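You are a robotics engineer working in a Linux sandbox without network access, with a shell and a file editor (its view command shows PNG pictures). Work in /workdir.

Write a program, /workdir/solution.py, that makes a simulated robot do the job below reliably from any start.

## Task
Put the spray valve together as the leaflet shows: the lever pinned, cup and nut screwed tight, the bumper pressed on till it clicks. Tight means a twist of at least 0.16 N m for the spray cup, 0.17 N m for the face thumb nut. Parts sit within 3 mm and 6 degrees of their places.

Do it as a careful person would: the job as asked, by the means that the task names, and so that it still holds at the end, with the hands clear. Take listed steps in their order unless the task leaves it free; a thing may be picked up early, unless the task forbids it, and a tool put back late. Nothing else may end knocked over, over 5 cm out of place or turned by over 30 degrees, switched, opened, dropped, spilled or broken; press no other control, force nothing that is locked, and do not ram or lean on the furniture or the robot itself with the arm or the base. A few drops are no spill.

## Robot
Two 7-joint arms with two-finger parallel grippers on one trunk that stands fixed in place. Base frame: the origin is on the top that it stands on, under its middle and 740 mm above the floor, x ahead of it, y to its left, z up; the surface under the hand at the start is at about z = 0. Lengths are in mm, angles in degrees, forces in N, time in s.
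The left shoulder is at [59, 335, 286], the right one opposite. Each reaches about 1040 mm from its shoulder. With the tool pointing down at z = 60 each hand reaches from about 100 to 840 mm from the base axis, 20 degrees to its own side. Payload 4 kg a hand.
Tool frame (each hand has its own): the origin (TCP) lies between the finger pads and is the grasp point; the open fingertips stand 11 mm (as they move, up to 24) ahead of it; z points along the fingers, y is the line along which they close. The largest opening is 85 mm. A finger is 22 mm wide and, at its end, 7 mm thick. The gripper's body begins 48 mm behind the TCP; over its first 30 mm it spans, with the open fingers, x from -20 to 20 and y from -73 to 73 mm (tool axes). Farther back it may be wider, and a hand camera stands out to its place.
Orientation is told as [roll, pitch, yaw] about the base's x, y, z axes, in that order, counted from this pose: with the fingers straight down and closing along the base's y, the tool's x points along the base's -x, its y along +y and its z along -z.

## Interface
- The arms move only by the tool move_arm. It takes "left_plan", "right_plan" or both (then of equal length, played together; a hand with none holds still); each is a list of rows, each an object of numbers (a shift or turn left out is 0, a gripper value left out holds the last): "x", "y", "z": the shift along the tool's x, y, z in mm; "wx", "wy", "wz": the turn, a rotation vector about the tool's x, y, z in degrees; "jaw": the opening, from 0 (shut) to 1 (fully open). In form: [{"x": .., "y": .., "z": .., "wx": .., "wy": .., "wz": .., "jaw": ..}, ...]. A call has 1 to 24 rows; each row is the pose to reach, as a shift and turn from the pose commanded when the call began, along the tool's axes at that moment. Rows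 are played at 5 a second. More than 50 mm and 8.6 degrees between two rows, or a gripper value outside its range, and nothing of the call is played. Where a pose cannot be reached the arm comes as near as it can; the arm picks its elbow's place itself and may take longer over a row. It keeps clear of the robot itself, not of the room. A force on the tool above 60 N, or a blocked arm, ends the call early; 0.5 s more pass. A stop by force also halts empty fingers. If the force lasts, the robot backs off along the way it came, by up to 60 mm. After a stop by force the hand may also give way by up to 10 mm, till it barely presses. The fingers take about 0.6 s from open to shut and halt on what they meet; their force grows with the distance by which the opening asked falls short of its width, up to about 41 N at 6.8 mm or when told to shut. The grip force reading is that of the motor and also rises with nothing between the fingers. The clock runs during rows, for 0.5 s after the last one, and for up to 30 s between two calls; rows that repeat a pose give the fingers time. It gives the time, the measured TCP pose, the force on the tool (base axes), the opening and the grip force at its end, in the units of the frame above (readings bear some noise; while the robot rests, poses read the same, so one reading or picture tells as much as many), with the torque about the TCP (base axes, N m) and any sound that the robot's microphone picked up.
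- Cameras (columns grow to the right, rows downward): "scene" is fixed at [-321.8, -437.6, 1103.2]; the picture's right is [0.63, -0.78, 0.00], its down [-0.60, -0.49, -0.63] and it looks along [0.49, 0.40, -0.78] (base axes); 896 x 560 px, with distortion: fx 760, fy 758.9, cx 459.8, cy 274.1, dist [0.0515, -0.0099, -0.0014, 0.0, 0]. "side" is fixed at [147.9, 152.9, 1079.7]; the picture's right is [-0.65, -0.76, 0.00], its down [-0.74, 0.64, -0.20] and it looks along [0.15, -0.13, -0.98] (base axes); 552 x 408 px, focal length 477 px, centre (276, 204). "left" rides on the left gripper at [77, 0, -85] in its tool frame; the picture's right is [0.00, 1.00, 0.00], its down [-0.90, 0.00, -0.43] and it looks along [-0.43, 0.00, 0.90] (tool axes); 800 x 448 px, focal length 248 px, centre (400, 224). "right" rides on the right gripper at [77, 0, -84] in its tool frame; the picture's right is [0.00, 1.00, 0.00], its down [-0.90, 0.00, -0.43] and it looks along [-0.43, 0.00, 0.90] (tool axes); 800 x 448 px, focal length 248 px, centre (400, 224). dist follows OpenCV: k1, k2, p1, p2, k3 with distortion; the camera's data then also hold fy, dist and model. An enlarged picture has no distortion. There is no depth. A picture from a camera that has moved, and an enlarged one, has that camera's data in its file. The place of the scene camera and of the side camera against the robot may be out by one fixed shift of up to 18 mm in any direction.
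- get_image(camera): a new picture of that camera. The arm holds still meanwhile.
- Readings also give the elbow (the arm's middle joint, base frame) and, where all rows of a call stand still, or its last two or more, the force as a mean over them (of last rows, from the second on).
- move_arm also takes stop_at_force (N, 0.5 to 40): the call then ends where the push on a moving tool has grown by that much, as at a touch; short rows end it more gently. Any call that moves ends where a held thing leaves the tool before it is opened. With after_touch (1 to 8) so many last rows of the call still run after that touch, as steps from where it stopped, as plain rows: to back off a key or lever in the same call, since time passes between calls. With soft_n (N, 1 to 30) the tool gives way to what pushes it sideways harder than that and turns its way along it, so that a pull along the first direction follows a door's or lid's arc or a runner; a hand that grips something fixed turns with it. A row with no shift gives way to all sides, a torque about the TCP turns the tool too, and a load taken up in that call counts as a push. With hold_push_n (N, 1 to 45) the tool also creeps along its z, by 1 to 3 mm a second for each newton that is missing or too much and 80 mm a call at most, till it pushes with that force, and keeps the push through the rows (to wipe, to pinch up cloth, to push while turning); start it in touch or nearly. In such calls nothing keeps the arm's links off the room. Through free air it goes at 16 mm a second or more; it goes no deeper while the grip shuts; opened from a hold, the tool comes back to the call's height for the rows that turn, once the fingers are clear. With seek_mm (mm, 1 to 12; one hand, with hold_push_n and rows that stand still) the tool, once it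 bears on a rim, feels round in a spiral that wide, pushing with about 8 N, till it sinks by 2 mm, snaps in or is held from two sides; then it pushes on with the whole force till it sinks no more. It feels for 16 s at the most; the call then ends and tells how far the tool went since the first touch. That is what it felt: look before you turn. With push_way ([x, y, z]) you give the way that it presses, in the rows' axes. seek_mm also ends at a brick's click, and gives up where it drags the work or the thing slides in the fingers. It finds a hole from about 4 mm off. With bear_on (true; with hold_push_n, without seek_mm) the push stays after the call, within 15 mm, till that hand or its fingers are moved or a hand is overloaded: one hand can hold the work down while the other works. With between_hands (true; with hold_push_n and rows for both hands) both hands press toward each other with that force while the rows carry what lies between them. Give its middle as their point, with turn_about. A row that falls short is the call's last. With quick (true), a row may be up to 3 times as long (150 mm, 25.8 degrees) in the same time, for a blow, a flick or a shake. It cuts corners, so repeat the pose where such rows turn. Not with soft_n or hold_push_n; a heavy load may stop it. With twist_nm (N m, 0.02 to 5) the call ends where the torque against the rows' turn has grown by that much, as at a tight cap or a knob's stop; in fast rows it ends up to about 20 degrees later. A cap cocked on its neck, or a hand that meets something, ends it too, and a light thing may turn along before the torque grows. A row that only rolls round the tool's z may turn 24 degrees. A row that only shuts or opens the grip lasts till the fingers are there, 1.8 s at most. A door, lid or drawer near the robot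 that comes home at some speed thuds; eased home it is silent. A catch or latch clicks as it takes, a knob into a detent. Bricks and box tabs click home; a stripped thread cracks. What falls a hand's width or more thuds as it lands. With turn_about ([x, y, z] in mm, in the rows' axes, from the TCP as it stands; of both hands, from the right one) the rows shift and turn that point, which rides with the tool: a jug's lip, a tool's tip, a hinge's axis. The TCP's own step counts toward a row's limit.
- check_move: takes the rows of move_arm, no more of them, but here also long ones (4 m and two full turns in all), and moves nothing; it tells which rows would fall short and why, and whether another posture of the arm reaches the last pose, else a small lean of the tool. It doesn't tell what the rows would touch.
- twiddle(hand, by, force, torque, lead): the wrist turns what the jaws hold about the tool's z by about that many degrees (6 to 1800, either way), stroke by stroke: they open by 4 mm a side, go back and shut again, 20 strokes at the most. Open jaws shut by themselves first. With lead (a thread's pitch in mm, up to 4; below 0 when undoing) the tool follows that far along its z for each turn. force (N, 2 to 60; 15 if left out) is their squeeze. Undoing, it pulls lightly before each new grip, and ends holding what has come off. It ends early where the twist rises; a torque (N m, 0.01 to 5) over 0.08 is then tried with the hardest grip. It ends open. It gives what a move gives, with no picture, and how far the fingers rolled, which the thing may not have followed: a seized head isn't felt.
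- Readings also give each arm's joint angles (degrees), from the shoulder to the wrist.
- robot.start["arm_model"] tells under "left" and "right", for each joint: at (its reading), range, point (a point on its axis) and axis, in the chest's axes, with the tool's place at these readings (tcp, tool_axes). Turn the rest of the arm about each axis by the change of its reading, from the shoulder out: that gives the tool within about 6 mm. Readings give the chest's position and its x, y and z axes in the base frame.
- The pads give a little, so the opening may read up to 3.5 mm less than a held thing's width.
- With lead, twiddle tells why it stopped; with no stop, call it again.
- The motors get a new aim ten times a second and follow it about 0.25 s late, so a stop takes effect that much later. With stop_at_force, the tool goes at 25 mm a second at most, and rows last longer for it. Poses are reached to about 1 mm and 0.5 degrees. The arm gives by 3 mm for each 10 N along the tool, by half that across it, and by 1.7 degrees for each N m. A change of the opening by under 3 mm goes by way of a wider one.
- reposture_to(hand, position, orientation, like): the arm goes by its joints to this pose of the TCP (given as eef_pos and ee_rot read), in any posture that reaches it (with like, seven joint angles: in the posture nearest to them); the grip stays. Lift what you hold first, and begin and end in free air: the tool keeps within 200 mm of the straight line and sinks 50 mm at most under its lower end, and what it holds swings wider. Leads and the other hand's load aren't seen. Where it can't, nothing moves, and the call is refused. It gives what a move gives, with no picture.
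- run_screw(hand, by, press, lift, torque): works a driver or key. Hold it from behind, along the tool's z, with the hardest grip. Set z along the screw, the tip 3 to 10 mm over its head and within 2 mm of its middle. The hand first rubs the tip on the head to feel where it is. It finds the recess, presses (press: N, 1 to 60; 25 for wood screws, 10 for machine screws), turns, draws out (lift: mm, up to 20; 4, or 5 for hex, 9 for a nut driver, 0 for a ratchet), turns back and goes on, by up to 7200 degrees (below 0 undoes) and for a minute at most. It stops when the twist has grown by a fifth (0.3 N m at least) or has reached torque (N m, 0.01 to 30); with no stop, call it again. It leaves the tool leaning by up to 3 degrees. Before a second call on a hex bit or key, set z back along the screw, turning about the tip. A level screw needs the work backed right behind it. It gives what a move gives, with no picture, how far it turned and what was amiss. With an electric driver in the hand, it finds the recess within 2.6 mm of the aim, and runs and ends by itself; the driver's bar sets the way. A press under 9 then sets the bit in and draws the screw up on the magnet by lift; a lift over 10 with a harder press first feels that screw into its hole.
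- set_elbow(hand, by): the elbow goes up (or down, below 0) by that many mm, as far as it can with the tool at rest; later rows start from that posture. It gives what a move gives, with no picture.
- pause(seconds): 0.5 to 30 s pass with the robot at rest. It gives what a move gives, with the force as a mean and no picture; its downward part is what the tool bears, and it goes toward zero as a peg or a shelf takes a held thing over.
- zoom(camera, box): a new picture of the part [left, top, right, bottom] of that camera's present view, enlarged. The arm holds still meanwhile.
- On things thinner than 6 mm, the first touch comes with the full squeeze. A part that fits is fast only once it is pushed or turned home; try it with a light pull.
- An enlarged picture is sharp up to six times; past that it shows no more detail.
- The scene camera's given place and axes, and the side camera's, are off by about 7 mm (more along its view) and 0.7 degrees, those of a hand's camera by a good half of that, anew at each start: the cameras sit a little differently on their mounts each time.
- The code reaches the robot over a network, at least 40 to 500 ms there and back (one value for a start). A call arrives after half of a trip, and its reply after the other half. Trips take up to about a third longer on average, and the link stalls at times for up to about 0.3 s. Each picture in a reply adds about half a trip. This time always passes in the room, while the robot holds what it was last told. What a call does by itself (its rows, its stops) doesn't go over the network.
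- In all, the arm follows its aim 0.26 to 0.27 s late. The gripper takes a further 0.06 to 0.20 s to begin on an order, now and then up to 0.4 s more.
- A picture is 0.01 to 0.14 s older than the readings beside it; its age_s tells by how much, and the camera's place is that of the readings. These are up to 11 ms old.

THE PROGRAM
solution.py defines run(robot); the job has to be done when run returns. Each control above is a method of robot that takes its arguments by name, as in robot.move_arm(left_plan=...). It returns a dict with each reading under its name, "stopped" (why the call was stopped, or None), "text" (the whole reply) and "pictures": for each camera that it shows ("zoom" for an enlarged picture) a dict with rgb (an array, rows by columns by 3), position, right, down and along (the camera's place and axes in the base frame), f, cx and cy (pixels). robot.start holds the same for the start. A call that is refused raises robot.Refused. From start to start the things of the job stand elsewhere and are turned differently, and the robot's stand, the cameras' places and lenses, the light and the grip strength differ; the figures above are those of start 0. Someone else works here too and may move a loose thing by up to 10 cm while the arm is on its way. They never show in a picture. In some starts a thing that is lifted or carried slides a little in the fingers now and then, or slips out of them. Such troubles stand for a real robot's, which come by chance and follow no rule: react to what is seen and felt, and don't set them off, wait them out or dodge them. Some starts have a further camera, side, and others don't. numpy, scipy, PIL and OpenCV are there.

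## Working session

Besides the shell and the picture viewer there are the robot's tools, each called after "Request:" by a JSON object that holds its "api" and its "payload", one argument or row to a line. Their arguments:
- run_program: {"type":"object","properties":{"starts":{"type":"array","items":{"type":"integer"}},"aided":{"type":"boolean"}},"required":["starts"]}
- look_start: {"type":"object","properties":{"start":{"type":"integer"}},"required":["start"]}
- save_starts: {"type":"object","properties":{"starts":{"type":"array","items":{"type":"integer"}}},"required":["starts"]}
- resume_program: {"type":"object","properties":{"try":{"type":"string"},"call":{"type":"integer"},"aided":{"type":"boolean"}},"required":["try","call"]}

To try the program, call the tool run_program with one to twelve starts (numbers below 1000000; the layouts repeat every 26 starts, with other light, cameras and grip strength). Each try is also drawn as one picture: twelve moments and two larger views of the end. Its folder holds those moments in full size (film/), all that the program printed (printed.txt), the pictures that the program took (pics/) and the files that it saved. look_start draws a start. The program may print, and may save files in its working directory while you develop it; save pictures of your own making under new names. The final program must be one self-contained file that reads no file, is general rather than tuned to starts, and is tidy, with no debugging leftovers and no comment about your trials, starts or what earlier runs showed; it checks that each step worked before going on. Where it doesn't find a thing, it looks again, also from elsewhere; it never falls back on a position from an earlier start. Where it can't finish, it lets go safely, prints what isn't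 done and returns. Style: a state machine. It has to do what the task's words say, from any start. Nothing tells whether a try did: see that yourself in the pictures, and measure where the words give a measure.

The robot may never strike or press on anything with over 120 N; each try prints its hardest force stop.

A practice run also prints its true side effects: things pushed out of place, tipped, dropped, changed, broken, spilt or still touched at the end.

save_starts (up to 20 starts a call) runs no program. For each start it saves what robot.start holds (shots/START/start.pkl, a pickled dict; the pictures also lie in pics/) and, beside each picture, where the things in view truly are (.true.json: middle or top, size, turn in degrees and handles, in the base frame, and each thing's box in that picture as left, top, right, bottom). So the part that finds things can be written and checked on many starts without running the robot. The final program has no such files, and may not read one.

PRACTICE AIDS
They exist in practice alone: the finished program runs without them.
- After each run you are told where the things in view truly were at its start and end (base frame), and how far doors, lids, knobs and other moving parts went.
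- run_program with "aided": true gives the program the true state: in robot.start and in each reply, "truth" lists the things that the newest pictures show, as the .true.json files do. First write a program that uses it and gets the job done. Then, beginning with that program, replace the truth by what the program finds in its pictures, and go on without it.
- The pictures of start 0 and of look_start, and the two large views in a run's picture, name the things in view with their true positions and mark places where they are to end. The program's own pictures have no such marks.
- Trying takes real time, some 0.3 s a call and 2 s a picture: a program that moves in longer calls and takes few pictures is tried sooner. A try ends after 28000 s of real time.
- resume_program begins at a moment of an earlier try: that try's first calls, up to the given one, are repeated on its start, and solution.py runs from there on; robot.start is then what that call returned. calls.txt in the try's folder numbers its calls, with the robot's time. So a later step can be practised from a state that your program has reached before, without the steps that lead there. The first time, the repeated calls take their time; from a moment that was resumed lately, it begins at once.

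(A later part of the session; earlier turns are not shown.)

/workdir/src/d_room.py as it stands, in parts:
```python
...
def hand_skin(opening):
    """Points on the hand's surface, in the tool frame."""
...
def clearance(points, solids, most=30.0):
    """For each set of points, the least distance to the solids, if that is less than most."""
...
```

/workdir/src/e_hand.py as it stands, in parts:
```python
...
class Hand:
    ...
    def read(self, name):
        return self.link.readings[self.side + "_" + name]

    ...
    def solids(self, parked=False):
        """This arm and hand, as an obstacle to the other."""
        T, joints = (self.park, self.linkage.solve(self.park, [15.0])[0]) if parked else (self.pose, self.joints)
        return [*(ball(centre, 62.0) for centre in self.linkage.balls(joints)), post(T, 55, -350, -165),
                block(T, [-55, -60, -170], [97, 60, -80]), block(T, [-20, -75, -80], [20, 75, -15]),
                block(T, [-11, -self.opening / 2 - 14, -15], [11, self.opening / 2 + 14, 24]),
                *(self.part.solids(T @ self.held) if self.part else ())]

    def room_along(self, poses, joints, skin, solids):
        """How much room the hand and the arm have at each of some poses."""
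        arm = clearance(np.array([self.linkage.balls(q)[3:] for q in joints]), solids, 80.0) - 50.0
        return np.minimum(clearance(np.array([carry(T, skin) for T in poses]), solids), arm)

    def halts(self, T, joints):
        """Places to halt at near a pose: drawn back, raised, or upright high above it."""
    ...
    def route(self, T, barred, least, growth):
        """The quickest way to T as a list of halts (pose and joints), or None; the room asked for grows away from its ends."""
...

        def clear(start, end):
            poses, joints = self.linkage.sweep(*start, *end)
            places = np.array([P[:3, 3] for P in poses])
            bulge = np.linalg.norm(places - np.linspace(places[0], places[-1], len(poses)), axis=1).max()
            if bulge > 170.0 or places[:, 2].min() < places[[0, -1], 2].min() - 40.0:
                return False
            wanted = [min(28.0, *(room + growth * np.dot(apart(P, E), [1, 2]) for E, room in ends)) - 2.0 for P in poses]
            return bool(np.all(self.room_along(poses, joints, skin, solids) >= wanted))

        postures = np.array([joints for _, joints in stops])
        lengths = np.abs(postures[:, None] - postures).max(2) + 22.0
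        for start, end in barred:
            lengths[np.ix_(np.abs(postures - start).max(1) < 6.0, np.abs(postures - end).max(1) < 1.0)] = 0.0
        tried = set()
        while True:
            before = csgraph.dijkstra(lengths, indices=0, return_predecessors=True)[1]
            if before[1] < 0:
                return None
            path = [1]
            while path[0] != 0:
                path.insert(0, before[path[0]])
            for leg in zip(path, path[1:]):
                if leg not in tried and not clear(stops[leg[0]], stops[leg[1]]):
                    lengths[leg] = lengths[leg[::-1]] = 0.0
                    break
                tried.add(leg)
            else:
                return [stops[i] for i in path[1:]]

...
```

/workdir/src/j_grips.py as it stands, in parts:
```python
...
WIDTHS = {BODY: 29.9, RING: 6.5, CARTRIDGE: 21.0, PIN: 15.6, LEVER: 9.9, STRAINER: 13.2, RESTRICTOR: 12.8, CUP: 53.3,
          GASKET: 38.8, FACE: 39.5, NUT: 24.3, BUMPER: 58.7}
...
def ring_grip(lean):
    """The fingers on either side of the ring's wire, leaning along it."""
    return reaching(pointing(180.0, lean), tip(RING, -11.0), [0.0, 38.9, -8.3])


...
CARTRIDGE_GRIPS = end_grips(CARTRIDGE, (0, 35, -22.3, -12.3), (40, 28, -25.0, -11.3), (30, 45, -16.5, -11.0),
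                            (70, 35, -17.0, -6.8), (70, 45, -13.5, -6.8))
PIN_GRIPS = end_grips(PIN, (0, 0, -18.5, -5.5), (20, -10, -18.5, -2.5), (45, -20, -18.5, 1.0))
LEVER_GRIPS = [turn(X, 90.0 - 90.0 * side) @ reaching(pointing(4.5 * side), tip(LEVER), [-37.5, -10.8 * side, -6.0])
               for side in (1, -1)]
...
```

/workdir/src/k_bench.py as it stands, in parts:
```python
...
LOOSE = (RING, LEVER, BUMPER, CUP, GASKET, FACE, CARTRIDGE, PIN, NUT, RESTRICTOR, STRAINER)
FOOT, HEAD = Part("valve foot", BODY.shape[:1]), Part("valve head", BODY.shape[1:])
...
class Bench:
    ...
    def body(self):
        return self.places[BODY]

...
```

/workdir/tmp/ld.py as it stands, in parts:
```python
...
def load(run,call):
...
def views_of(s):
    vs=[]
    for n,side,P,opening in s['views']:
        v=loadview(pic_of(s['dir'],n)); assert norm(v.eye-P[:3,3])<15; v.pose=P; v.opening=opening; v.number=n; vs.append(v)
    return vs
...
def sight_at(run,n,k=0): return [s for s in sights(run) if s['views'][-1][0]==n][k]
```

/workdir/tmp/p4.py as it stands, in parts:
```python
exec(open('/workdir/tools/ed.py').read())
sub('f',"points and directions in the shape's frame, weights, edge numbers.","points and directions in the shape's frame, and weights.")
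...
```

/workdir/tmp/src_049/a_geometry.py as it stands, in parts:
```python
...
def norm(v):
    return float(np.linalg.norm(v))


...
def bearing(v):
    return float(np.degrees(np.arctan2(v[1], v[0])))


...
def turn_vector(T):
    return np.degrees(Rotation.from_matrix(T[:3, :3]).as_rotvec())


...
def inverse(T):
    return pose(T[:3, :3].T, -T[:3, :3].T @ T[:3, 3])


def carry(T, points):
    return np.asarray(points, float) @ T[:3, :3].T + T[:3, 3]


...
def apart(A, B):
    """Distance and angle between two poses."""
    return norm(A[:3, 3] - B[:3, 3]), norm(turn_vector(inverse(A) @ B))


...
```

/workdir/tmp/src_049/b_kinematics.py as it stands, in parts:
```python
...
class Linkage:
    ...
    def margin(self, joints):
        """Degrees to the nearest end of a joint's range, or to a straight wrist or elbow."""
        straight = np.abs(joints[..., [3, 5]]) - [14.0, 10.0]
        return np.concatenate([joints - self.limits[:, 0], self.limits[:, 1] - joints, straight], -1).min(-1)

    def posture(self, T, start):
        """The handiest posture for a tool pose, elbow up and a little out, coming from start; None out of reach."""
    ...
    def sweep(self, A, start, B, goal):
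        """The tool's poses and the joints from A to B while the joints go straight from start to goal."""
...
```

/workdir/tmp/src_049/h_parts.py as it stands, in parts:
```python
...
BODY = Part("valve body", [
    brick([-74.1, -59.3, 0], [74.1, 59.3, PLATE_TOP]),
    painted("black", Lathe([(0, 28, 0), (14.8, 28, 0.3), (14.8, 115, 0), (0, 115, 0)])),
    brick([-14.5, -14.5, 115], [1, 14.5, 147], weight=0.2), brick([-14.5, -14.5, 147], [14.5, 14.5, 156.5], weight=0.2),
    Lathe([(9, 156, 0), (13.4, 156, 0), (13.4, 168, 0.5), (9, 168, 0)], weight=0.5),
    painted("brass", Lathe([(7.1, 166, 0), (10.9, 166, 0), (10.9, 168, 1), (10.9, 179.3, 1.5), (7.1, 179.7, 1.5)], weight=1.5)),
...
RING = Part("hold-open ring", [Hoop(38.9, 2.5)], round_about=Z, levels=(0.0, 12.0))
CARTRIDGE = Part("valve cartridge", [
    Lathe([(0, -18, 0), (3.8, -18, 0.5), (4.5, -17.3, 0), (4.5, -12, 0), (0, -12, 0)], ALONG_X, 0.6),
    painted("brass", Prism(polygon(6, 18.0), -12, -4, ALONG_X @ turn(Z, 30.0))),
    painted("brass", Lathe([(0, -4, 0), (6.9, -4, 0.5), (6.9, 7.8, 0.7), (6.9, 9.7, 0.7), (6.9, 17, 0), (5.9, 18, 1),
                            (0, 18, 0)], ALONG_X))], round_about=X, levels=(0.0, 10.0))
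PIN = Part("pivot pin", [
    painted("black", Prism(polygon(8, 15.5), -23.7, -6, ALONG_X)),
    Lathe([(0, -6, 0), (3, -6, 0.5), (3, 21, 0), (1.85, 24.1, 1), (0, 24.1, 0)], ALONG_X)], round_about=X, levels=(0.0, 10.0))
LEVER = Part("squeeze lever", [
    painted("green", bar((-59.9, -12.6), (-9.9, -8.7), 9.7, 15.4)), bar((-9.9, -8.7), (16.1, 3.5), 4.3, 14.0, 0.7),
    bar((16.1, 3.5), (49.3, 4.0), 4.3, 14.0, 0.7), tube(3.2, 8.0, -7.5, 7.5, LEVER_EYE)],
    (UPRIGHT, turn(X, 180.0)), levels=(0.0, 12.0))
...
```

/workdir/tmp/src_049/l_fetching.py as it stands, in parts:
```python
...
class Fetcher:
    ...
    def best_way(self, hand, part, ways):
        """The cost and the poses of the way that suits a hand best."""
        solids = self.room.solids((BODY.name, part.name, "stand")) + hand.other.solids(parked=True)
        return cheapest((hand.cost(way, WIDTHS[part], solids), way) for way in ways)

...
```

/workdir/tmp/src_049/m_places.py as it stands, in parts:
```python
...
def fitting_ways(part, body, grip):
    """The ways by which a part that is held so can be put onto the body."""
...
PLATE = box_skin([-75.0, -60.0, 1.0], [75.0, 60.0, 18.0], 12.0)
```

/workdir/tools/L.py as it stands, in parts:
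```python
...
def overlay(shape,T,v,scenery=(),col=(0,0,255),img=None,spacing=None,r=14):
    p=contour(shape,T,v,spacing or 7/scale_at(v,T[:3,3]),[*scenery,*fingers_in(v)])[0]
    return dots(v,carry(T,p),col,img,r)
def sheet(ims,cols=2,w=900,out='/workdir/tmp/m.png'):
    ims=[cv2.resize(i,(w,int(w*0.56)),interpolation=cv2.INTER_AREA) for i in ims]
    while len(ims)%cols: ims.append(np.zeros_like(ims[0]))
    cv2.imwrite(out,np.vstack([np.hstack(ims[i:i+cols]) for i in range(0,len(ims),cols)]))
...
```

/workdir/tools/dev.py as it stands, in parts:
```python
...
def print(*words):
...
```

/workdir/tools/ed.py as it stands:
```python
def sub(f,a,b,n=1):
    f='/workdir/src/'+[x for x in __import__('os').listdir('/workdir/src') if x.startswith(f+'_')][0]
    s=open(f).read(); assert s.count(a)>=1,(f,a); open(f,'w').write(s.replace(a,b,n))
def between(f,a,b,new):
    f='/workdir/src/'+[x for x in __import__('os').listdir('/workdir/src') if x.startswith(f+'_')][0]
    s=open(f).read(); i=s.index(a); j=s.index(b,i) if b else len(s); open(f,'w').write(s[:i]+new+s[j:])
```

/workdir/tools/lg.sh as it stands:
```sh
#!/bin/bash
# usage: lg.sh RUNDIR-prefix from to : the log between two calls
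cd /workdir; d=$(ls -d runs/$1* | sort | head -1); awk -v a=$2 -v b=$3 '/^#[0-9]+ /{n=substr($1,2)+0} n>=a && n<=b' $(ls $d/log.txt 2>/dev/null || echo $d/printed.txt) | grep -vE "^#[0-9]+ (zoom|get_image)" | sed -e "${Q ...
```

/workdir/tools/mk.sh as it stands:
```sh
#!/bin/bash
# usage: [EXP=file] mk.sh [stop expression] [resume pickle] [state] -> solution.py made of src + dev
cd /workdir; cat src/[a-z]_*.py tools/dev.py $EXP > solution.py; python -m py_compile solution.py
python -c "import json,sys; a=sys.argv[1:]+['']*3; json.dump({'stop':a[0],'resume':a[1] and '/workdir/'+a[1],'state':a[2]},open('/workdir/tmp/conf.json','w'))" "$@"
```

```bash
cd /workdir; cat > /tmp/p.py <<'E'
exec(open('/workdir/tools/ed.py').read())
between('e','        def clear(start, end):','        postures = np.array([joints for _, joints in stops])','''        def toll(start, end):
            """What a leg costs beyond its length: a wide one has to be driven in parts."""
            poses, joints = self.linkage.sweep(*start, *end)
            wanted = [min(28.0, *(room + growth * np.dot(apart(P, E), [1, 2]) for E, room in ends)) - 2.0 for P in poses]
            if np.any(self.room_along(poses, joints, skin, solids) < wanted):
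                return np.inf
            places = np.array([P[:3, 3] for P in poses])
            bulge = np.linalg.norm(places - np.linspace(places[0], places[-1], len(poses)), axis=1).max()
            return bulge * (bulge > 170.0) + 200.0 * (places[:, 2].min() < places[[0, -1], 2].min() - 40.0)

''')
sub('e','''                if leg not in tried and not clear(stops[leg[0]], stops[leg[1]]):
                    lengths[leg] = lengths[leg[::-1]] = 0.0
                    break
                tried.add(leg)
''','''                extra = 0.0 if leg in tried else toll(stops[leg[0]], stops[leg[1]])
                tried |= {leg, leg[::-1]}
                if extra:
                    lengths[[leg, leg[::-1]], [leg[::-1], leg]] += extra
                    break
''')
E
cat tools/ed.py; python /tmp/p.py; grep -n "leg" src/e_hand.py; W=170 tools/lg.sh 053_start33 345 360
```

```text
def sub(f,a,b,n=1):
    f='/workdir/src/'+[x for x in __import__('os').listdir('/workdir/src') if x.startswith(f+'_')][0]
    s=open(f).read(); assert s.count(a)>=1,(f,a); open(f,'w').write(s.replace(a,b,n))
def between(f,a,b,new):
    f='/workdir/src/'+[x for x in __import__('os').listdir('/workdir/src') if x.startswith(f+'_')][0]
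    s=open(f).read(); i=s.index(a); j=s.index(b,i) if b else len(s); open(f,'w').write(s[:i]+new+s[j:])
237:            """What a leg costs beyond its length: a wide one has to be driven in parts."""
258:            for leg in zip(path, path[1:]):
259:                extra = 0.0 if leg in tried else toll(stops[leg[0]], stops[leg[1]])
260:                tried |= {leg, leg[::-1]}
262:                    lengths[[leg, leg[::-1]], [leg[::-1], leg]] += extra
  SEE cup [345] sp=[2,2,0,0,0,0] sup=0.63 merit=0.63 moved=[-0.2,0,0]/[0,0,0] err=[1.4,0.1,-0.2] tilt=0
#346 mv r1  p=[483.7,-406.9,33.4] r=[0,0,0] F=[-0.1,-0.4,0.8] w=53.5 t=809
#347 mv r4 sf8.0 p=[484.4,-407.5,102.3] r=[0,0,0] F=[0.4,-0.1,-1.9] w=53.5 t=812
#348 rp r  p=[271.5,15.4,300.4] r=[0,0,149] F=[-0.6,-0.5,-2.0] w=53.5 t=817
#349 rp r  p=[271.3,15.6,253.7] r=[0,0,149] F=[0.2,-0.3,-2.3] w=53.5 t=818
#350 rp l  p=[107.5,99.1,453.3] r=[22,0,-120] F=[-0.2,0,1.1] w=0 t=836
#351 rp l  p=[84.5,111.6,388.1] r=[22,0,-120] F=[-0.1,-0.2,0.3] w=0 t=838
#352 rp l  p=[120.4,91.5,286.0] r=[22,0,-120] F=[0.5,-0.8,0.3] w=0 t=845
  SEE body [353, 354] sp=[4,4,2,0,0,3] sup=0.67 merit=0.61 moved=[-0.3,0,-0.7]/[0,0,0.2] err=[1.3,0.1,-0.7] tilt=0 dyaw=-0.3
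  SEE cup [355, 356] sp=[1,1,1,1,2,1] sup=0.47 merit=0.44 moved=[0.4,-0.2,-0.1]/[0.1,0.6,0] err=[1.0,0.4,-0.5] tilt=0
  SEE cup [355, 356] sp=[5,1,5,2,6,2] sup=0.45 merit=0.44 moved=[-0.1,0,-0.2]/[0.3,-0.6,0] err=[0.5,0.6,-0.6] tilt=0
In start_thread: the left hand finds no way to its goal
STATE recover spray cup call=356 t=845 real=1321 stra[1,0,163]/0 rest[0,0,175]/0
#357 mv l2  p=[120.3,91.5,286.0] r=[22,0,-120] F=[0.1,1.2,-0.6] w=14.0 t=861
#358 rp r  p=[358.0,-489.8,376.6] r=[0,0,-180] F=[0,-0.2,-1.5] w=53.5 t=868
#359 rp l  p=[359.5,489.7,376.3] r=[0,0,180] F=[-0.8,0.2,0.4] w=14.0 t=875
STATE survey spray cup call=359 t=875 real=1358 stra[1,0,163]/0 rest[0,0,175]/0
#360 rp l  p=[300.2,229.6,469.9] r=[0,0,0] F=[-0.1,0.1,-0.7] w=14.0 t=883
```

```bash
cd /workdir; cat > /tmp/p.py <<'E'
exec(open('/workdir/tools/ed.py').read())
sub('e','lengths[[leg, leg[::-1]], [leg[::-1], leg]] += extra','lengths[leg, leg[::-1]] += extra')
sub('e','np.abs(postures - end).max(1) < 1.0)] = 0.0','np.abs(postures - end).max(1) < 1.0)] = np.inf')
E
python /tmp/p.py; tools/mk.sh >/dev/null; cd tmp; cat > t1.py <<'E'
exec(open('ld.py').read())
import time
for run,call,k in (('053_start28',247,1),('053_start28',250,1),('053_start33',356,0)):
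    job=load(run,call); h=job.hands[k]
    print(h.joints)
    for a in ((28,0.15),(7,0.05)):
        t=time.time(); r=h.route(h.park,[],*a)
        print(a, None if r is None else [(P[:3,3].round(),q.round()) for P,q in r], time.time()-t)
    skin = np.vstack([hand_skin(h.opening)[::3], h.load]); solids=h.room.solids()+h.other.solids()
    print('room here',h.room_along([h.pose],[h.joints],skin,solids))
    for P,q in h.halts(h.pose,h.joints):
        poses,js=h.linkage.sweep(h.pose,h.joints,P,q)
        print(P[:3,3],q,h.linkage.margin(q),h.room_along(poses,js,skin,solids))
E
python t1.py
```

```text
[ -11.   82.  -62.  145. -176.   47.  -84.]
(28, 0.15) [(array([ 360., -490.,  376.]), array([-28.,   4.,   0.,  90.,   0.,  86.,  28.]))] 0.6707007884979248
(7, 0.05) [(array([ 360., -490.,  376.]), array([-28.,   4.,   0.,  90.,   0.,  86.,  28.]))] 2.3087246417999268
room here [30.]
[282.9  67.8 175.3] [  -8.8   54.9  -59.4  147.2 -162.7   41.3 -117.6] -2.1731163640028512 [30.  30.  30.  30.  25.8 20.9 17.3 15.5 15.2 14.9 14.7 15.7]
[279.7  31.6 252.1] [ -29.7   41.1  -78.5  147.  -154.4   24.1 -136.6] -2.0302828592512014 [30.  30.  25.6 23.2 26.1 30.  30.  30.  30.  30.  30.  30.  30.  30.  30.  30.  30.  30. ]
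[282.9  67.8 300. ] [ -31.    36.9  -89.6  139.8 -164.    15.3 -137.8] 5.218156137210826 [30.  30.  23.5 23.  26.6 30.  30.  30.  30.  30.  30.  30.  30.  30.  30.  30.  30.  30.  30.  30. ]
[275.8 -13.6 363. ] [ -71.6   32.2 -114.6  137.6  -62.8   18.9  119.1] 7.431988023329666 [30.  26.2 30.  30.  30.  30.  30.  30.  30.  30.  30.  30.  30.  30.  30.  30.  30.  30.  30.  30.  30.  30.  30.  30.  30.  30. ]
[282.9  67.8 320. ] [ 39.4  22.6 -32.6  79.1  12.1  81.8 -84. ] 35.18952841384623 [30.  20.  17.9 13.8 21.1 28.1 30.  30.  30.  30.  30.  30.  30.  30.  30.  30.  30.  30.  30.  30.  30.  30.  30.  30.  30.  30.  30.  30. ]
[221.3 -42.1 420. ] [ -8.8   9.  -81.8  83.5   8.9  95.1 -84. ] 21.863702447935395 [30.  30.  30.  30.  30.  30.  30.  30.  30.  30.  30.  30.  30.  30.  30.  30.  30.  30.  30.  30.  21.6 12.9  8.7 13.7 26.7 30.  30.  30.  30.  30.  30. ]
[ -12.   67.  -66.  145. -175.   40.  -98.]
(28, 0.15) [(array([ 360., -490.,  376.]), array([-28.,   4.,   0.,  90.,   0.,  86.,  28.]))] 2.0107548236846924
(7, 0.05) [(array([ 360., -490.,  376.]), array([-28.,   4.,   0.,  90.,   0.,  86.,  28.]))] 1.851811170578003
room here [15.2]
[288.6  69.2 233. ] [ -17.7   45.   -71.9  144.  -164.6   28.8 -126.3] 0.9541397681470016 [15.2 16.3 19.3 23.9 27.5 30.  30.  30.  30.  30. ]
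[285.4  33.  309.8] [ -43.2   35.4  -94.6  140.8 -132.4   12.3 -167.6] 2.321608133297275 [15.2 22.3 30.  30.  30.  30.  30.  30.  30.  30.  30.  30.  30.  30. ]
[288.6  69.2 300. ] [ -30.7   37.2  -88.8  138.9 -161.8   14.6 -139.3] 4.642667471909874 [15.2 18.5 27.2 30.  30.  30.  30.  30.  30.  30.  30.  30.  30. ]
[281.5 -12.2 420.7] [ 99.9 -31.5  54.9 128.8 -42.7  26.2  92.8] 16.200535309061365 [15.2 10.5  8.3  9.   0.6 -3.2 -4.9 -1.6  0.1 -0.5 -1.9 -3.4 -3.2 -2.7 -2.3 -2.2 -0.7 -1.1  2.4  2.5  1.7  1.   2.4  5.5 10.9 17.4 25.3 30.  30.  30.  30.  30.  30.  30.  30.  30.  30.  30.  30.
 30.  30.  30.  30.  30.  30.  30.  30.  30.  30.  30. ]
[288.6  69.2 320. ] [ 39.5  23.1 -32.   78.3  12.1  82.1 -98. ] 34.93394446214825 [15.2 19.3 30.  30.  30.  30.  30.  30.  30.  30.  30.  30.  30.  30.  30.  30.  30.  30.  30.  30.  30.  30.  30.  30.  30.  30.  30.  30. ]
[224.  -43.6 420. ] [ -9.4   9.  -81.8  83.5   8.9  95.1 -98. ] 21.863702447935395 [15.2 30.  30.  30.  30.  30.  30.  30.  30.  30.  30.  30.  30.  30.  30.  30.  24.9 11.7  5.3  6.7 19.9 30.  30.  30.  30.  30. ]
[  21.   40. -127.  126.   48.   97.  140.]
(28, 0.15) None 2.9909827709198
(7, 0.05) None 5.082566261291504
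room here [30.]
[104.4 101.3 332.4] [  19.4   38.5 -138.7  120.    40.4  106.   137.8] 11.020663268254623 [30. 30. 30. 30. 30. 30.]
[ 84.9 112.5 388. ] [145.5 -20.8  17.5 110.7  27.9  92.7 171.3] 3.744489945338728 [30.  30.  30.  30.  26.5 23.9 22.5 22.  22.4 23.1 21.5 20.2 18.7 17.4 16.3 15.3 14.6 14.1 13.7 13.5 13.4 13.5 13.7 14.1 14.5 15.1 15.8 16.6 17.  17.5 18.2 19.  19.8 20.8 21.9 23.  24.2 25.5 26.9
 28.3 29.7 30.  30.  30.  30.  30.  30.  30.  30.  30.  30.  30.  30.  30.  30.  30.  30.  30.  30. ]
[120.6  91.9 356. ] [  13.5   37.7 -139.5  115.6   41.6  107.4  146. ] 9.626870686900588 [30. 30. 30. 30. 30. 30.]
[107.6  99.4 453.1] [161.4 -23.1  28.1  98.   33.2 106.2 172.7] 2.2644693907167834 [30.  30.  30.  28.8 24.7 21.9 20.2 19.7 18.9 16.  13.5 11.4  9.1  6.7  4.7  3.   1.6  0.5 -0.3 -0.7 -0.8 -0.7 -1.4 -1.8 -2.  -1.8 -1.5 -0.8  0.   1.   2.2  3.6  5.1  6.6  8.3 10.  11.8 13.5 15.3
 17.2 19.  20.8 22.6 24.4 26.2 27.9 29.7 30.  30.  30.  30.  30.  30.  30.  30.  30.  30.  30.  30.  30.  30.  30.  30.  30. ]
[120.6  91.9 326. ] [  14.9   38.6 -137.1  120.6   42.6  103.4  143. ] 13.609568316400896 [30. 30. 30. 30. 30. 30.]
[134.   39.2 320. ] [-12.5   9.9 -99.4 104.8  10.1  77.  140. ] 35.0 [30.  30.  30.  23.1 16.8 12.   9.1  8.5 10.3 14.5 20.6 28.4 30.  30.  18.8]
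[141.4  10.1 420. ] [  6.1   9.  -81.8  83.5   8.9  95.1 140. ] 21.873387307503037 [ 30.   30.   23.3  12.2   2.   -6.9 -13.7 -17.9 -19.1 -18.4 -12.7  -6.2   0.7   8.5  18.7  28.   30.   30.   28.9  24.4]
```

```bash
cd /workdir; Q='s/zzz//' W=230 tools/lg.sh 053_start33 348 353 | cut -c1-200; W=150 tools/lg.sh 053_start5 186 225 | cut -c1-150
```

```text
#348 rp r  p=[271.5,15.4,300.4] r=[0,0,149] F=[-0.6,-0.5,-2.0] w=53.5 q=[26,19,-44,90,13,76,-102] t=817
#349 rp r  p=[271.3,15.6,253.7] r=[0,0,149] F=[0.2,-0.3,-2.3] w=53.5 q=[29,21,-40,96,14,68,-103] t=818
#350 rp l  p=[107.5,99.1,453.3] r=[22,0,-120] F=[-0.2,0,1.1] w=0 q=[160,-24,28,99,33,106,173] t=836
#351 rp l  p=[84.5,111.6,388.1] r=[22,0,-120] F=[-0.1,-0.2,0.3] w=0 q=[149,-22,20,111,29,93,170] t=838
#352 rp l  p=[120.4,91.5,286.0] r=[22,0,-120] F=[0.5,-0.8,0.3] w=0 q=[21,40,-127,126,48,97,140] t=845
#186 mv l1  p=[268.6,327.3,45.7] r=[0,-20,-169] F=[-0.1,-0.3,0.9] w=28.9 t=430
#187 mv l6 sf4.0 p=[267.8,327.2,37.5] r=[0,-20,-169] F=[0,-0.1,-0.7] w=28.9 t=431
  SEE pin [188] sp=[2,2,0,0,0,0] sup=0.60 merit=0.33 moved=[0.3,-0.1,0]/[0,0,0] err=[0.3,-0.3,-0.3] tilt=90
#189 mv l1  p=[268.0,327.2,37.7] r=[0,-20,-169] F=[0.4,-0.8,-0.3] w=15.5 t=433
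#190 mv l3 sf8.0 p=[268.2,328.2,81.0] r=[0,-20,-169] F=[-0.4,0,-0.6] w=15.5 t=436
#191 rp l  p=[359.5,490.6,376.8] r=[0,0,-180] F=[-0.9,-0.6,-0.6] w=15.5 t=439
#192 reposture_to REFUSED [502,-88,131] [90,26,0] [-19,70,-15,101,-74,79,-129] it found no way there; nothing moved
#192 rp r  p=[451.4,-245.8,212.7] r=[17,-50,85] F=[0.7,-1.0,-0.9] w=10.0 t=445
#193 rp r  p=[502.7,-88.1,130.8] r=[90,25,0] F=[0.1,-0.2,-0.7] w=10.0 t=450
#194 rp r  p=[501.8,-37.4,130.9] r=[90,25,0] F=[0.8,-0.2,-0.5] w=10.0 t=452
#195 rp l  p=[375.4,-65.8,215.2] r=[0,-20,-90] F=[0.5,-0.1,-0.5] w=15.5 t=459
#196 mv r2 sf6.0 p=[484.1,-38.2,131.1] r=[90,25,0] F=[0.3,-1.0,0.7] w=10.0 t=461
  SEE body [197, 198] sp=[4,4,2,0,0,3] sup=0.64 merit=0.62 moved=[0.4,0.1,-0.5]/[0,0,0.1] err=[0.4,-0.2,-0.5] tilt=0 dyaw=0.3
  SEE lever [199, 200] sp=[1,1,1,1,1,1] sup=0.49 merit=0.49 moved=[0.2,0.3,-0.1]/[-0.2,0.3,0] err=[-0.8,0.1,0.4] tilt=60
  SEE lever [199, 200] sp=[5,1,5,2,6,2] sup=0.50 merit=0.50 moved=[0.2,-0.1,-0.2]/[-0.7,0.6,0] err=[-0.8,-0.2,0.3] tilt=60
#201 mv r1  p=[483.7,-38.3,129.8] r=[90,26,1] F=[-0.2,-0.2,-0.2] w=10.0 t=467
#202 mv r19 sf3.0 p=[479.4,-39.1,129.0] r=[90,26,1] F=[1.7,0.1,-0.3] w=10.0 t=469 STOP: row 8 force
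#203 mv r15 sf3.0 p=[479.4,-39.6,129.8] r=[90,26,1] F=[0.4,0.3,-0.3] w=10.0 t=470 STOP: row 3 force
#204 mv r1 sf6.0 p=[483.1,-38.7,129.4] r=[90,26,1] F=[-0.2,0.2,-0.4] w=10.0 t=471
#205 mv r1  p=[482.5,-36.1,130.4] r=[90,25,1] F=[0.5,-0.1,-0.5] w=10.0 t=472
#206 mv r18 sf3.0 p=[479.6,-36.4,129.3] r=[90,25,1] F=[0.1,0.1,-0.3] w=10.0 t=475 STOP: row 8 force
#207 mv r15 sf3.0 p=[479.5,-37.4,129.1] r=[90,25,0] F=[0.2,0.2,-0.9] w=10.0 t=476 STOP: row 4 force
#208 mv r1 sf6.0 p=[482.9,-36.4,130.0] r=[90,25,1] F=[-0.6,0.3,-0.5] w=10.0 t=477
#209 mv r1  p=[483.2,-39.6,130.9] r=[90,26,1] F=[-0.1,0,0.4] w=10.0 t=478
#210 mv r19 sf3.0 p=[479.5,-40.1,130.2] r=[90,26,1] F=[-0.3,0.5,0.5] w=10.0 t=480 STOP: row 7 force
#211 mv r15 sf3.0 p=[479.6,-40.4,130.2] r=[90,26,1] F=[0.5,-0.3,-0.5] w=10.0 t=482 STOP: row 3 force
#212 mv r1 sf6.0 p=[483.3,-39.7,130.4] r=[90,26,1] F=[-0.3,-0.6,-0.9] w=10.0 t=483
#213 mv r2  p=[482.6,-35.0,131.4] r=[90,25,1] F=[-0.6,-0.1,-0.4] w=10.0 t=484
#214 mv r18 sf3.0 p=[479.9,-35.1,130.8] r=[90,25,1] F=[0.2,0.1,-0.4] w=10.0 t=486 STOP: row 7 force
#215 mv r16 sf3.0 p=[479.8,-35.4,130.4] r=[90,25,1] F=[1.4,0.1,-0.3] w=10.0 t=487 STOP: row 3 force
#216 mv r1 sf6.0 p=[483.3,-34.9,129.9] r=[90,25,1] F=[0,-0.4,-0.3] w=10.0 t=488
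#217 mv r2  p=[483.4,-40.6,130.0] r=[90,25,1] F=[-0.6,-0.3,-1.3] w=10.0 t=490
#218 mv r19 sf3.0 p=[479.4,-40.8,130.1] r=[90,26,0] F=[0,0,-0.4] w=10.0 t=492 STOP: row 8 force
#219 mv r15 sf3.0 p=[479.1,-41.5,129.7] r=[90,26,0] F=[0.5,0.2,0.4] w=10.0 t=493 STOP: row 4 force
#220 mv r1 sf6.0 p=[483.3,-40.9,129.2] r=[90,25,1] F=[-0.3,-0.2,0] w=10.0 t=494
In pin_lever: the lever does not go between the hinge's ears
STATE recover pivot pin call=220 t=494 real=763 ring[1,-1,22]/0 cart[22,0,130]/90
#221 mv l1 sf8.0 p=[376.4,-66.0,216.1] r=[0,-20,-90] F=[-0.2,0.2,-0.9] w=15.5 t=495
#222 mv l4 sf8.0 p=[377.5,-66.3,286.7] r=[0,-20,-90] F=[0.8,0.3,0] w=15.5 t=499
#223 mv r2 sf8.0 p=[503.6,-38.4,131.0] r=[90,25,1] F=[0.2,0.8,-0.5] w=10.0 t=500
#224 rp l  p=[360.5,489.8,376.2] r=[0,0,180] F=[0.5,-0.3,0.5] w=15.5 t=508
#225 rp r  p=[504.4,-89.2,130.8] r=[90,25,1] F=[0.2,0.4,-1.5] w=10.0 t=510
```

```bash
cd /workdir; grep -n "HINGE\|LEVER_EYE\|^LEVER\|^BODY" -A1 src/h_parts.py | head -70; cd tmp; cat > t1.py <<'E'
exec(open('ld.py').read())
s=sight_at('053_start5',200,1)
vs=views_of(s)
s2=sight_at('053_start5',198,0)
sheet([overlay(LEVER.shape,s['pose'],v) for v in vs]+[overlay(HEAD.shape,s2['pose'],v) for v in vs])
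E
grep -n "def sheet\|def overlay" -A12 ../tools/L.py; python t1.py
```

```text
52:HINGE, BORE = np.array([38.0, 0.0, 158.0]), np.array([26.0, 0.0, 130.6])
53-PLATE_TOP, SPIGOT_TOP = 18.5, 179.8
54:LEVER_EYE = shift(52.4, 9.2)
55-UPRIGHT, UPSIDE_DOWN, LYING = np.eye(4), turn(Y, 180.0), turn(Y, 90.0)
--
62:BODY = Part("valve body", [
63-    brick([-74.1, -59.3, 0], [74.1, 59.3, PLATE_TOP]),
--
69:    *(tube(3.8, 7.7, y, y + 3.6, shift(*HINGE) @ ALONG_Y) for y in (-12.3, 8.7)),
70-    *(brick([14, y, 151.8], [32, y + 3.6, 164.2], weight=0.6) for y in (-12.3, 8.7))], levels=(0.0,))
--
80:LEVER = Part("squeeze lever", [
81-    painted("green", bar((-59.9, -12.6), (-9.9, -8.7), 9.7, 15.4)), bar((-9.9, -8.7), (16.1, 3.5), 4.3, 14.0, 0.7),
82:    bar((16.1, 3.5), (49.3, 4.0), 4.3, 14.0, 0.7), tube(3.2, 8.0, -7.5, 7.5, LEVER_EYE)],
83-    (UPRIGHT, turn(X, 180.0)), levels=(0.0, 12.0))
15:def overlay(shape,T,v,scenery=(),col=(0,0,255),img=None,spacing=None,r=14):
16-    p=contour(shape,T,v,spacing or 7/scale_at(v,T[:3,3]),[*scenery,*fingers_in(v)])[0]
17-    return dots(v,carry(T,p),col,img,r)
18:def sheet(ims,cols=2,w=900,out='/workdir/tmp/m.png'):
19-    ims=[cv2.resize(i,(w,int(w*0.56)),interpolation=cv2.INTER_AREA) for i in ims]
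20-    while len(ims)%cols: ims.append(np.zeros_like(ims[0]))
21-    cv2.imwrite(out,np.vstack([np.hstack(ims[i:i+cols]) for i in range(0,len(ims),cols)]))
22-def V(run,n,side,opening=None,kind='zoom'):
23-    v=loadview(glob.glob('/workdir/runs/%03d_*/pics/%03d_%s.png'%(run,n,kind))[0],he(HE0[side])); v.opening=opening; return v
24-def tune(make,p0,jobs,names=None,steps=(0.6,0.4,0.25,0.2,0.15),prior=1.0):
25-    """jobs: list of (views, pose function of p, scenery); make(p)->shape. Least squares on all of p."""
26-    p=np.array(p0,float)
27-    E={id(v):Edges(v.rgb,1.2) for vs,_,_ in jobs for v in vs}
28-    for slack in steps:
29-        A,Ob,Me,W=[],[],[],[]
30-        shapes=[make(p+0.02*e) for e in np.eye(len(p))]; sh=make(p)
```

View /workdir/tmp/m.png

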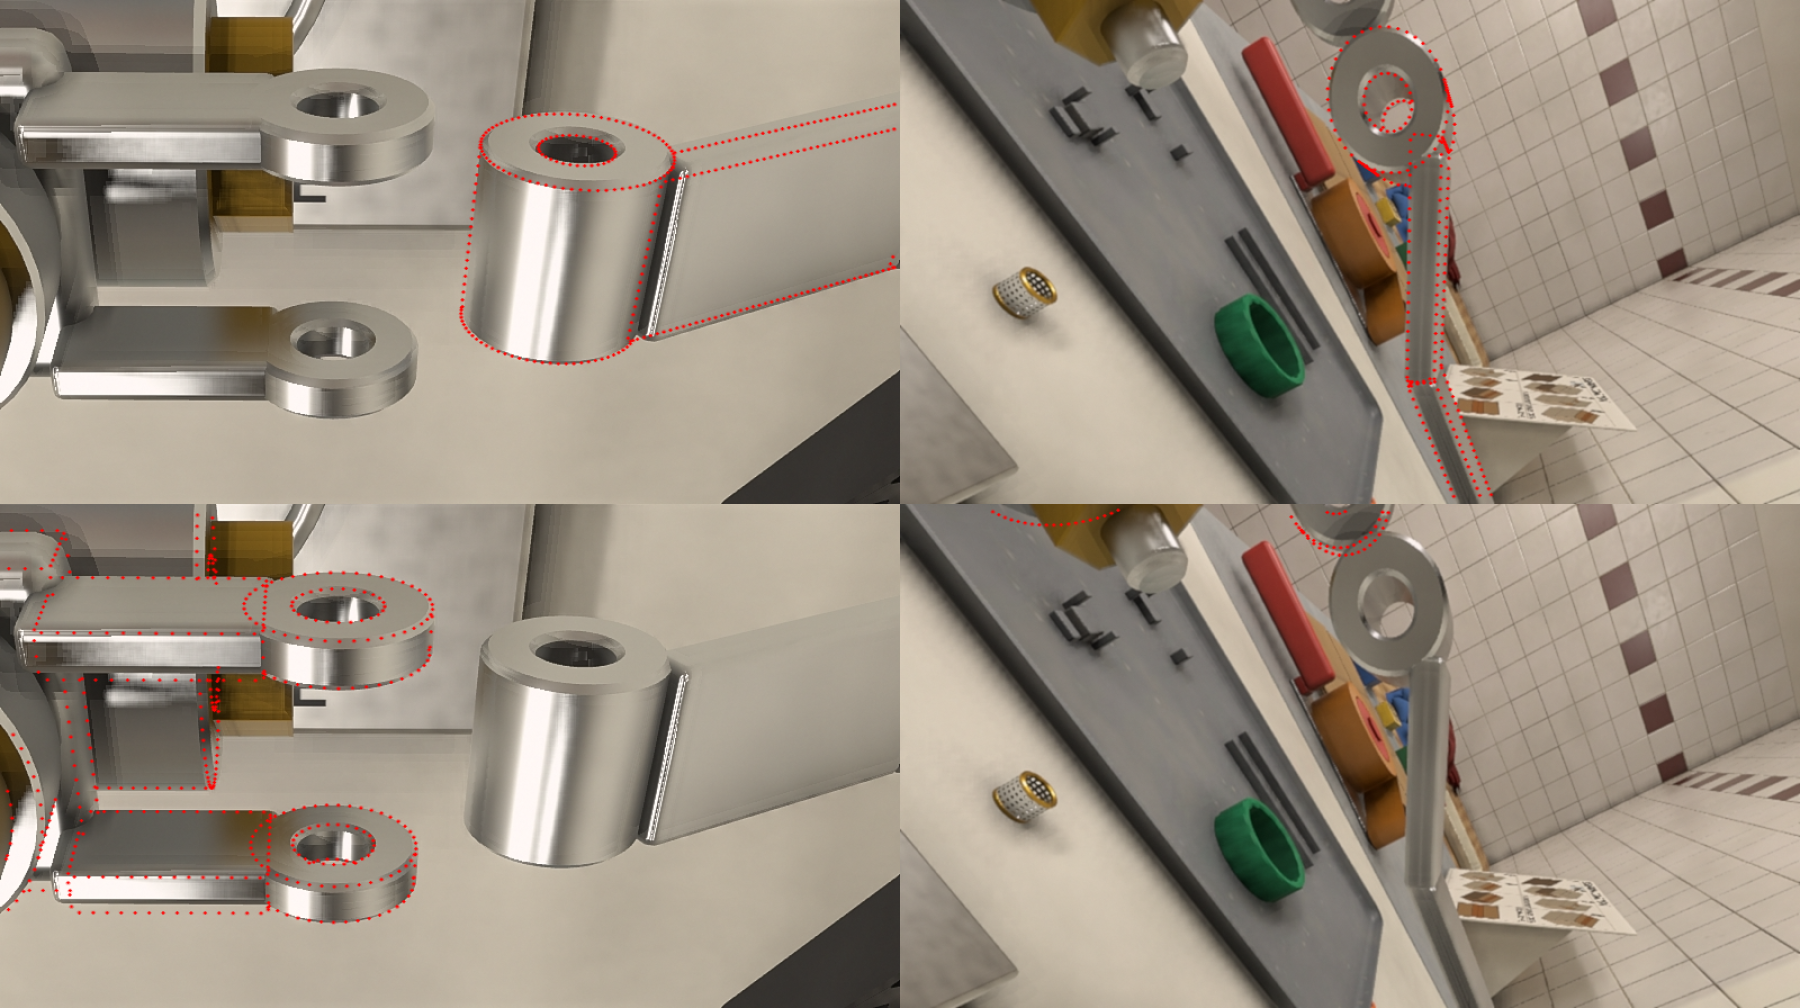

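```bash
cd /workdir; W=150 tools/lg.sh 053_start5 226 296 | grep -v "^#.* mv \|^#.* rp " | cut -c1-150; cd tmp; cat > t1.py <<'E'
exec(open('ld.py').read())
for call in (291,352,416,476):
    job=load('053_start5',call); h=[h for h in job.hands if h.part is PIN][0]
    print(call,h.side,h.joints,job.bench.body[:3,3],bearing(job.bench.body[:3,0]))
    grip=inverse(h.held); print(grip[:3,3],turn_vector(inverse(PIN_GRIPS[0][1])@grip))
    way=fitting_ways(PIN,job.bench.body,grip)[0]
    solids = job.room.solids((BODY.name, PIN.name, "stand")) + h.other.solids(parked=True)
    for seed in (h.joints,h.linkage.rest):
        ps=[h.linkage.posture(way[0],seed)]; ps.append(h.linkage.posture(way[1],ps[0]))
        skin=hand_skin(WIDTHS[PIN])
        print(np.array(ps),h.linkage.margin(np.array(ps)),h.room_along(way,ps,skin[skin[:,2]<-30],solids))
E
python t1.py
```

```text
#226 reposture_to REFUSED [360,-491,376] [0,0,180] [-93,28,-101,90,27,95,-7] it found no way there; nothing moved
STATE survey pivot pin call=227 t=520 real=797 ring[1,-1,22]/0 cart[22,0,130]/90
  FIND spray cup 0.24 [175,-309,19] truth ([168.0, -311.0, 23.0], 0)
  FIND flow restrictor 0.22 [536,308,5] truth ([537.0, 307.0, 5.0], 0)
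STATE stand_body valve body call=239 t=537 real=861 ring[1,-1,22]/0 cart[22,0,130]/90
  PLAN valve body right cost=15 cam=-180 open=55 tcp=[338.4,-21.2,139.5]
  SEE body [255, 257] sp=[6,6,0,0,0,6] sup=0.50 merit=0.47 moved=[0.1,0.1,0]/[0,0,0.3] err=[0.5,-0.1,-0.5] tilt=0 dyaw=0.6
  SEE body [255, 257] sp=[2,2,0,0,0,2] sup=0.49 merit=0.46 moved=[0,0,0]/[0,0,0] err=[0.5,-0.1,0] tilt=0 dyaw=0.6
  PLAN valve body right cost=8 cam=-179 open=55 tcp=[338.5,-21.1,140.0]
  SEE body [261] sp=[2,2,0,0,0,0] sup=0.49 merit=0.46 moved=[0,0,0]/[0,0,0] err=[0.5,-0.2,0] tilt=0 dyaw=0.6
  SEE body [266, 268] sp=[6,6,0,0,0,6] sup=0.50 merit=0.46 moved=[1.0,1.2,0]/[0,0,0.2] err=[0.4,0.3,0] tilt=0 dyaw=0.7
STATE pin_lever pivot pin call=268 t=641 real=1009 ring[1,-1,22]/0 cart[22,0,130]/90
  PLAN squeeze lever right cost=49 cam=94 open=23 tcp=[496.1,-397.4,30.0]
  SEE lever [271, 273] sp=[6,6,4,0,0,6] sup=0.65 merit=0.62 moved=[0,0.7,-0.8]/[0,0,0] err=[0.4,0.9,-1.0] tilt=90
  SEE lever [271, 273] sp=[2,2,0,0,0,2] sup=0.63 merit=0.60 moved=[0,0,0]/[0,0,0] err=[0.5,0.8,-0.2] tilt=90
  PLAN squeeze lever right cost=43 cam=94 open=23 tcp=[496.2,-396.7,30.0]
  SEE lever [276] sp=[2,2,0,0,0,0] sup=0.58 merit=0.53 moved=[0,-0.1,0]/[0,0,0] err=[0.4,0.8,-0.2] tilt=90
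  PLAN pivot pin left cost=36 cam=-180 open=29 tcp=[447.2,-135.8,26.6]
  SEE pin [281, 283] sp=[6,6,4,0,6,10] sup=0.53 merit=0.51 moved=[1.1,-0.4,-0.3]/[0,1.1,0.2] err=[-0.5,-0.2,-0.5] tilt=90
  SEE pin [281, 283] sp=[6,6,4,10,10,10] sup=0.55 merit=0.53 moved=[0,0,-0.1]/[1.8,0.1,-0.1] err=[-0.5,-0.2,-0.5] tilt=90
  SEE pin [281, 283] sp=[6,6,4,10,10,10] sup=0.55 merit=0.53 moved=[1.1,-0.4,-0.4]/[1.9,1.1,0.1] err=[-0.5,-0.2,-0.5] tilt=90
  SEE pin [281, 283] sp=[2,2,0,0,0,2] sup=0.53 merit=0.51 moved=[0,0,0]/[0,0,0] err=[-0.5,-0.2,-0.3] tilt=90
  PLAN pivot pin left cost=24 cam=-180 open=29 tcp=[447.9,-136.1,26.5]
  SEE pin [289] sp=[2,2,0,0,0,0] sup=0.62 merit=0.58 moved=[-0.2,-0.1,0]/[0,0,0] err=[-0.7,-0.3,-0.3] tilt=90
In pin_lever: the pivot pin has come to lie badly in the fingers
STATE recover pivot pin call=291 t=692 real=1081 ring[1,-1,22]/0 cart[22,0,130]/90
STATE survey pivot pin call=292 t=698 real=1087 ring[1,-1,22]/0 cart[22,0,130]/90
291 left [ 41.  54. -19.  68.  18.  60. 118.] [339.4 -19.7  -0. ] 0.7162462444157521
[-7.1 -0.  20.1] [0. 0. 0.]
[[ 14.9  52.9 -79.5  80.6  51.7  87.4 178.2]
 [ 10.2  54.4 -79.8  89.2  53.9  82.2 175.8]] [-3.2 -0.8] [30. 30.]
[[  51.5   31.6    0.    80.6    0.    67.8 -142.3]
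 [  49.5   31.1    0.    89.2    0.    59.7 -140.2]] [32.7 34.8] [30. 30.]
352 left [ 35.  52. -18.  72.  17.  58. 125.] [339.1 -21.6  -0. ] 0.4418986708056056
[-7.3 -0.  19.5] [0. 0. 0.]
[[ 15.3  53.  -79.4  80.4  51.8  87.4 178.4]
 [ 10.6  54.5 -79.6  88.9  54.   82.2 175.9]] [-3.4 -0.9] [30. 30.]
[[  51.7   31.8    0.    80.4    0.    67.9 -142.2]
 [  49.7   31.3    0.    88.9    0.    59.8 -140.1]] [32.8 34.9] [30. 30.]
416 left [ 34.  53. -18.  71.  18.  58. 125.] [339.7  -1.5  -0. ] 0.7250890089511552
[-7.7 -0.  19. ] [0. 0. 0.]
[[ 12.   52.3 -80.8  83.7  51.5  86.6 177.9]
 [  7.4  53.9 -80.8  92.   53.8  81.4 175.7]] [-2.9 -0.7] [30. 30.]
[[  50.3   29.9    0.    83.7    0.    66.4 -141. ]
 [  48.1   29.6    0.    92.     0.    58.4 -138.8]] [34.  36.2] [30. 30.]
476 left [ 34.  52. -19.  72.  18.  58. 125.] [339.8  -0.9  -0. ] 0.3197512685635905
[-7.6 -0.  18.4] [0. 0. 0.]
[[ 11.9  52.3 -80.8  83.9  51.5  86.5 178.3]
 [  7.3  54.  -80.8  92.1  53.8  81.3 176.1]] [-3.3 -1.1] [30. 30.]
[[  50.3   29.9    0.    83.9    0.    66.3 -140.6]
 [  48.    29.6    0.    92.1    0.    58.2 -138.4]] [34.4 36.6] [30. 30.]
```

```bash
cd /workdir/tmp; ls ../runs/053_start5/ | grep state | sort -t_ -k2 -n | tr '\n' ' '; grep "^STATE stand_body" ../runs/053_start5/log.txt; cat > t1.py <<'E'
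exec(open('ld.py').read())
import sys
for call in map(int,re.findall(r'STATE stand_body valve body call=(\d+)',open('../runs/053_start5/log.txt').read())):
    job=load('053_start5',call); b=job.bench.body
    loose=[p.name for p in LOOSE]
    fixed = job.room.solids(("table", BODY.name, *loose))
    left,right=job.hands
    needs = ((LEVER, LEVER_GRIPS[0], right), (PIN, PIN_GRIPS[0][1], left),(CARTRIDGE, CARTRIDGE_GRIPS[0][1], left), (RING, ring_grip(45.0), left))
    print(call,b[:3,3],clearance(carry(b,PLATE),fixed),[round(job.fetcher.best_way(hand, part, fitting_ways(part, b, grip))[0],1) for part,grip,hand in needs], left.joints, right.joints)
E
python t1.py
```

```text
state_0.pkl state_2.pkl state_16.pkl state_61.pkl state_92.pkl state_115.pkl state_121.pkl state_153.pkl state_164.pkl state_220.pkl state_227.pkl state_239.pkl state_268.pkl state_291.pkl state_292.pkl state_304.pkl state_332.pkl state_352.pkl state_353.pkl state_365.pkl state_393.pkl state_416.pkl state_417.pkl state_429.pkl state_456.pkl state_476.pkl state_477.pkl state_489.pkl state_533.pkl state_544.pkl state_550.pkl state_576.pkl state_580.pkl state_608.pkl state_612.pkl state_668.pkl state_669.pkl state_671.pkl state_683.pkl state_700.pkl state_704.pkl state_715.pkl state_717.pkl state_729.pkl state_755.pkl state_759.pkl state_788.pkl state_792.pkl state_805.pkl state_807.pkl state_819.pkl state_847.pkl state_866.pkl state_870.pkl state_899.pkl state_903.pkl state_908.pkl STATE stand_body valve body call=16 t=25 real=123 
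STATE stand_body valve body call=239 t=537 real=861 ring[1,-1,22]/0 cart[22,0,130]/90
STATE stand_body valve body call=304 t=714 real=1154 ring[1,-1,22]/0 cart[22,0,130]/90
STATE stand_body valve body call=365 t=886 real=1443 ring[1,-1,22]/0 cart[22,0,130]/90
STATE stand_body valve body call=429 t=1068 real=1739 ring[1,-1,22]/0 cart[22,0,130]/90
STATE stand_body valve body call=489 t=1244 real=1993 ring[0,-1,22]/0 cart[22,0,130]/90
16 [321.2 -44.3   0. ] 30.0 [inf, np.float64(9.7), inf, inf] [ 22.  -6.   0.  82.   0. 104. 158.] [ 82. -11.  45.  83.   8. 105. 145.]
239 [338.4 -21.2  -0.5] 30.0 [np.float64(44.3), inf, np.float64(12.4), np.float64(9.9)] [ 80. -12.  44.  83.   8. 105. 145.] [ -65.   19. -117.   81.   18.  107.  132.]
304 [339.4 -19.7  -0. ] 30.0 [np.float64(45.4), inf, np.float64(12.0), np.float64(9.3)] [ 81. -11.  44.  83.   8. 105. 145.] [ 80. -12.  44.  83.   8. 105. 145.]
365 [339.1 -21.6  -0. ] 30.0 [np.float64(45.9), inf, np.float64(12.4), np.float64(9.9)] [ 80. -11.  44.  83.   8. 105. 145.] [ 81. -12.  45.  83.   8. 105. 145.]
429 [339.7  -1.5  -0. ] 30.0 [np.float64(44.9), inf, np.float64(11.0), np.float64(9.5)] [ 81. -12.  44.  84.   8. 105. 145.] [ 79. -11.  43.  83.   8. 105. 145.]
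489 [339.8  -0.9  -0. ] 30.0 [np.float64(45.4), np.float64(41.0), np.float64(11.2), np.float64(10.0)] [ 80. -12.  44.  83.   8. 105. 145.] [ 81. -12.  44.  83.   8. 105. 145.]
```

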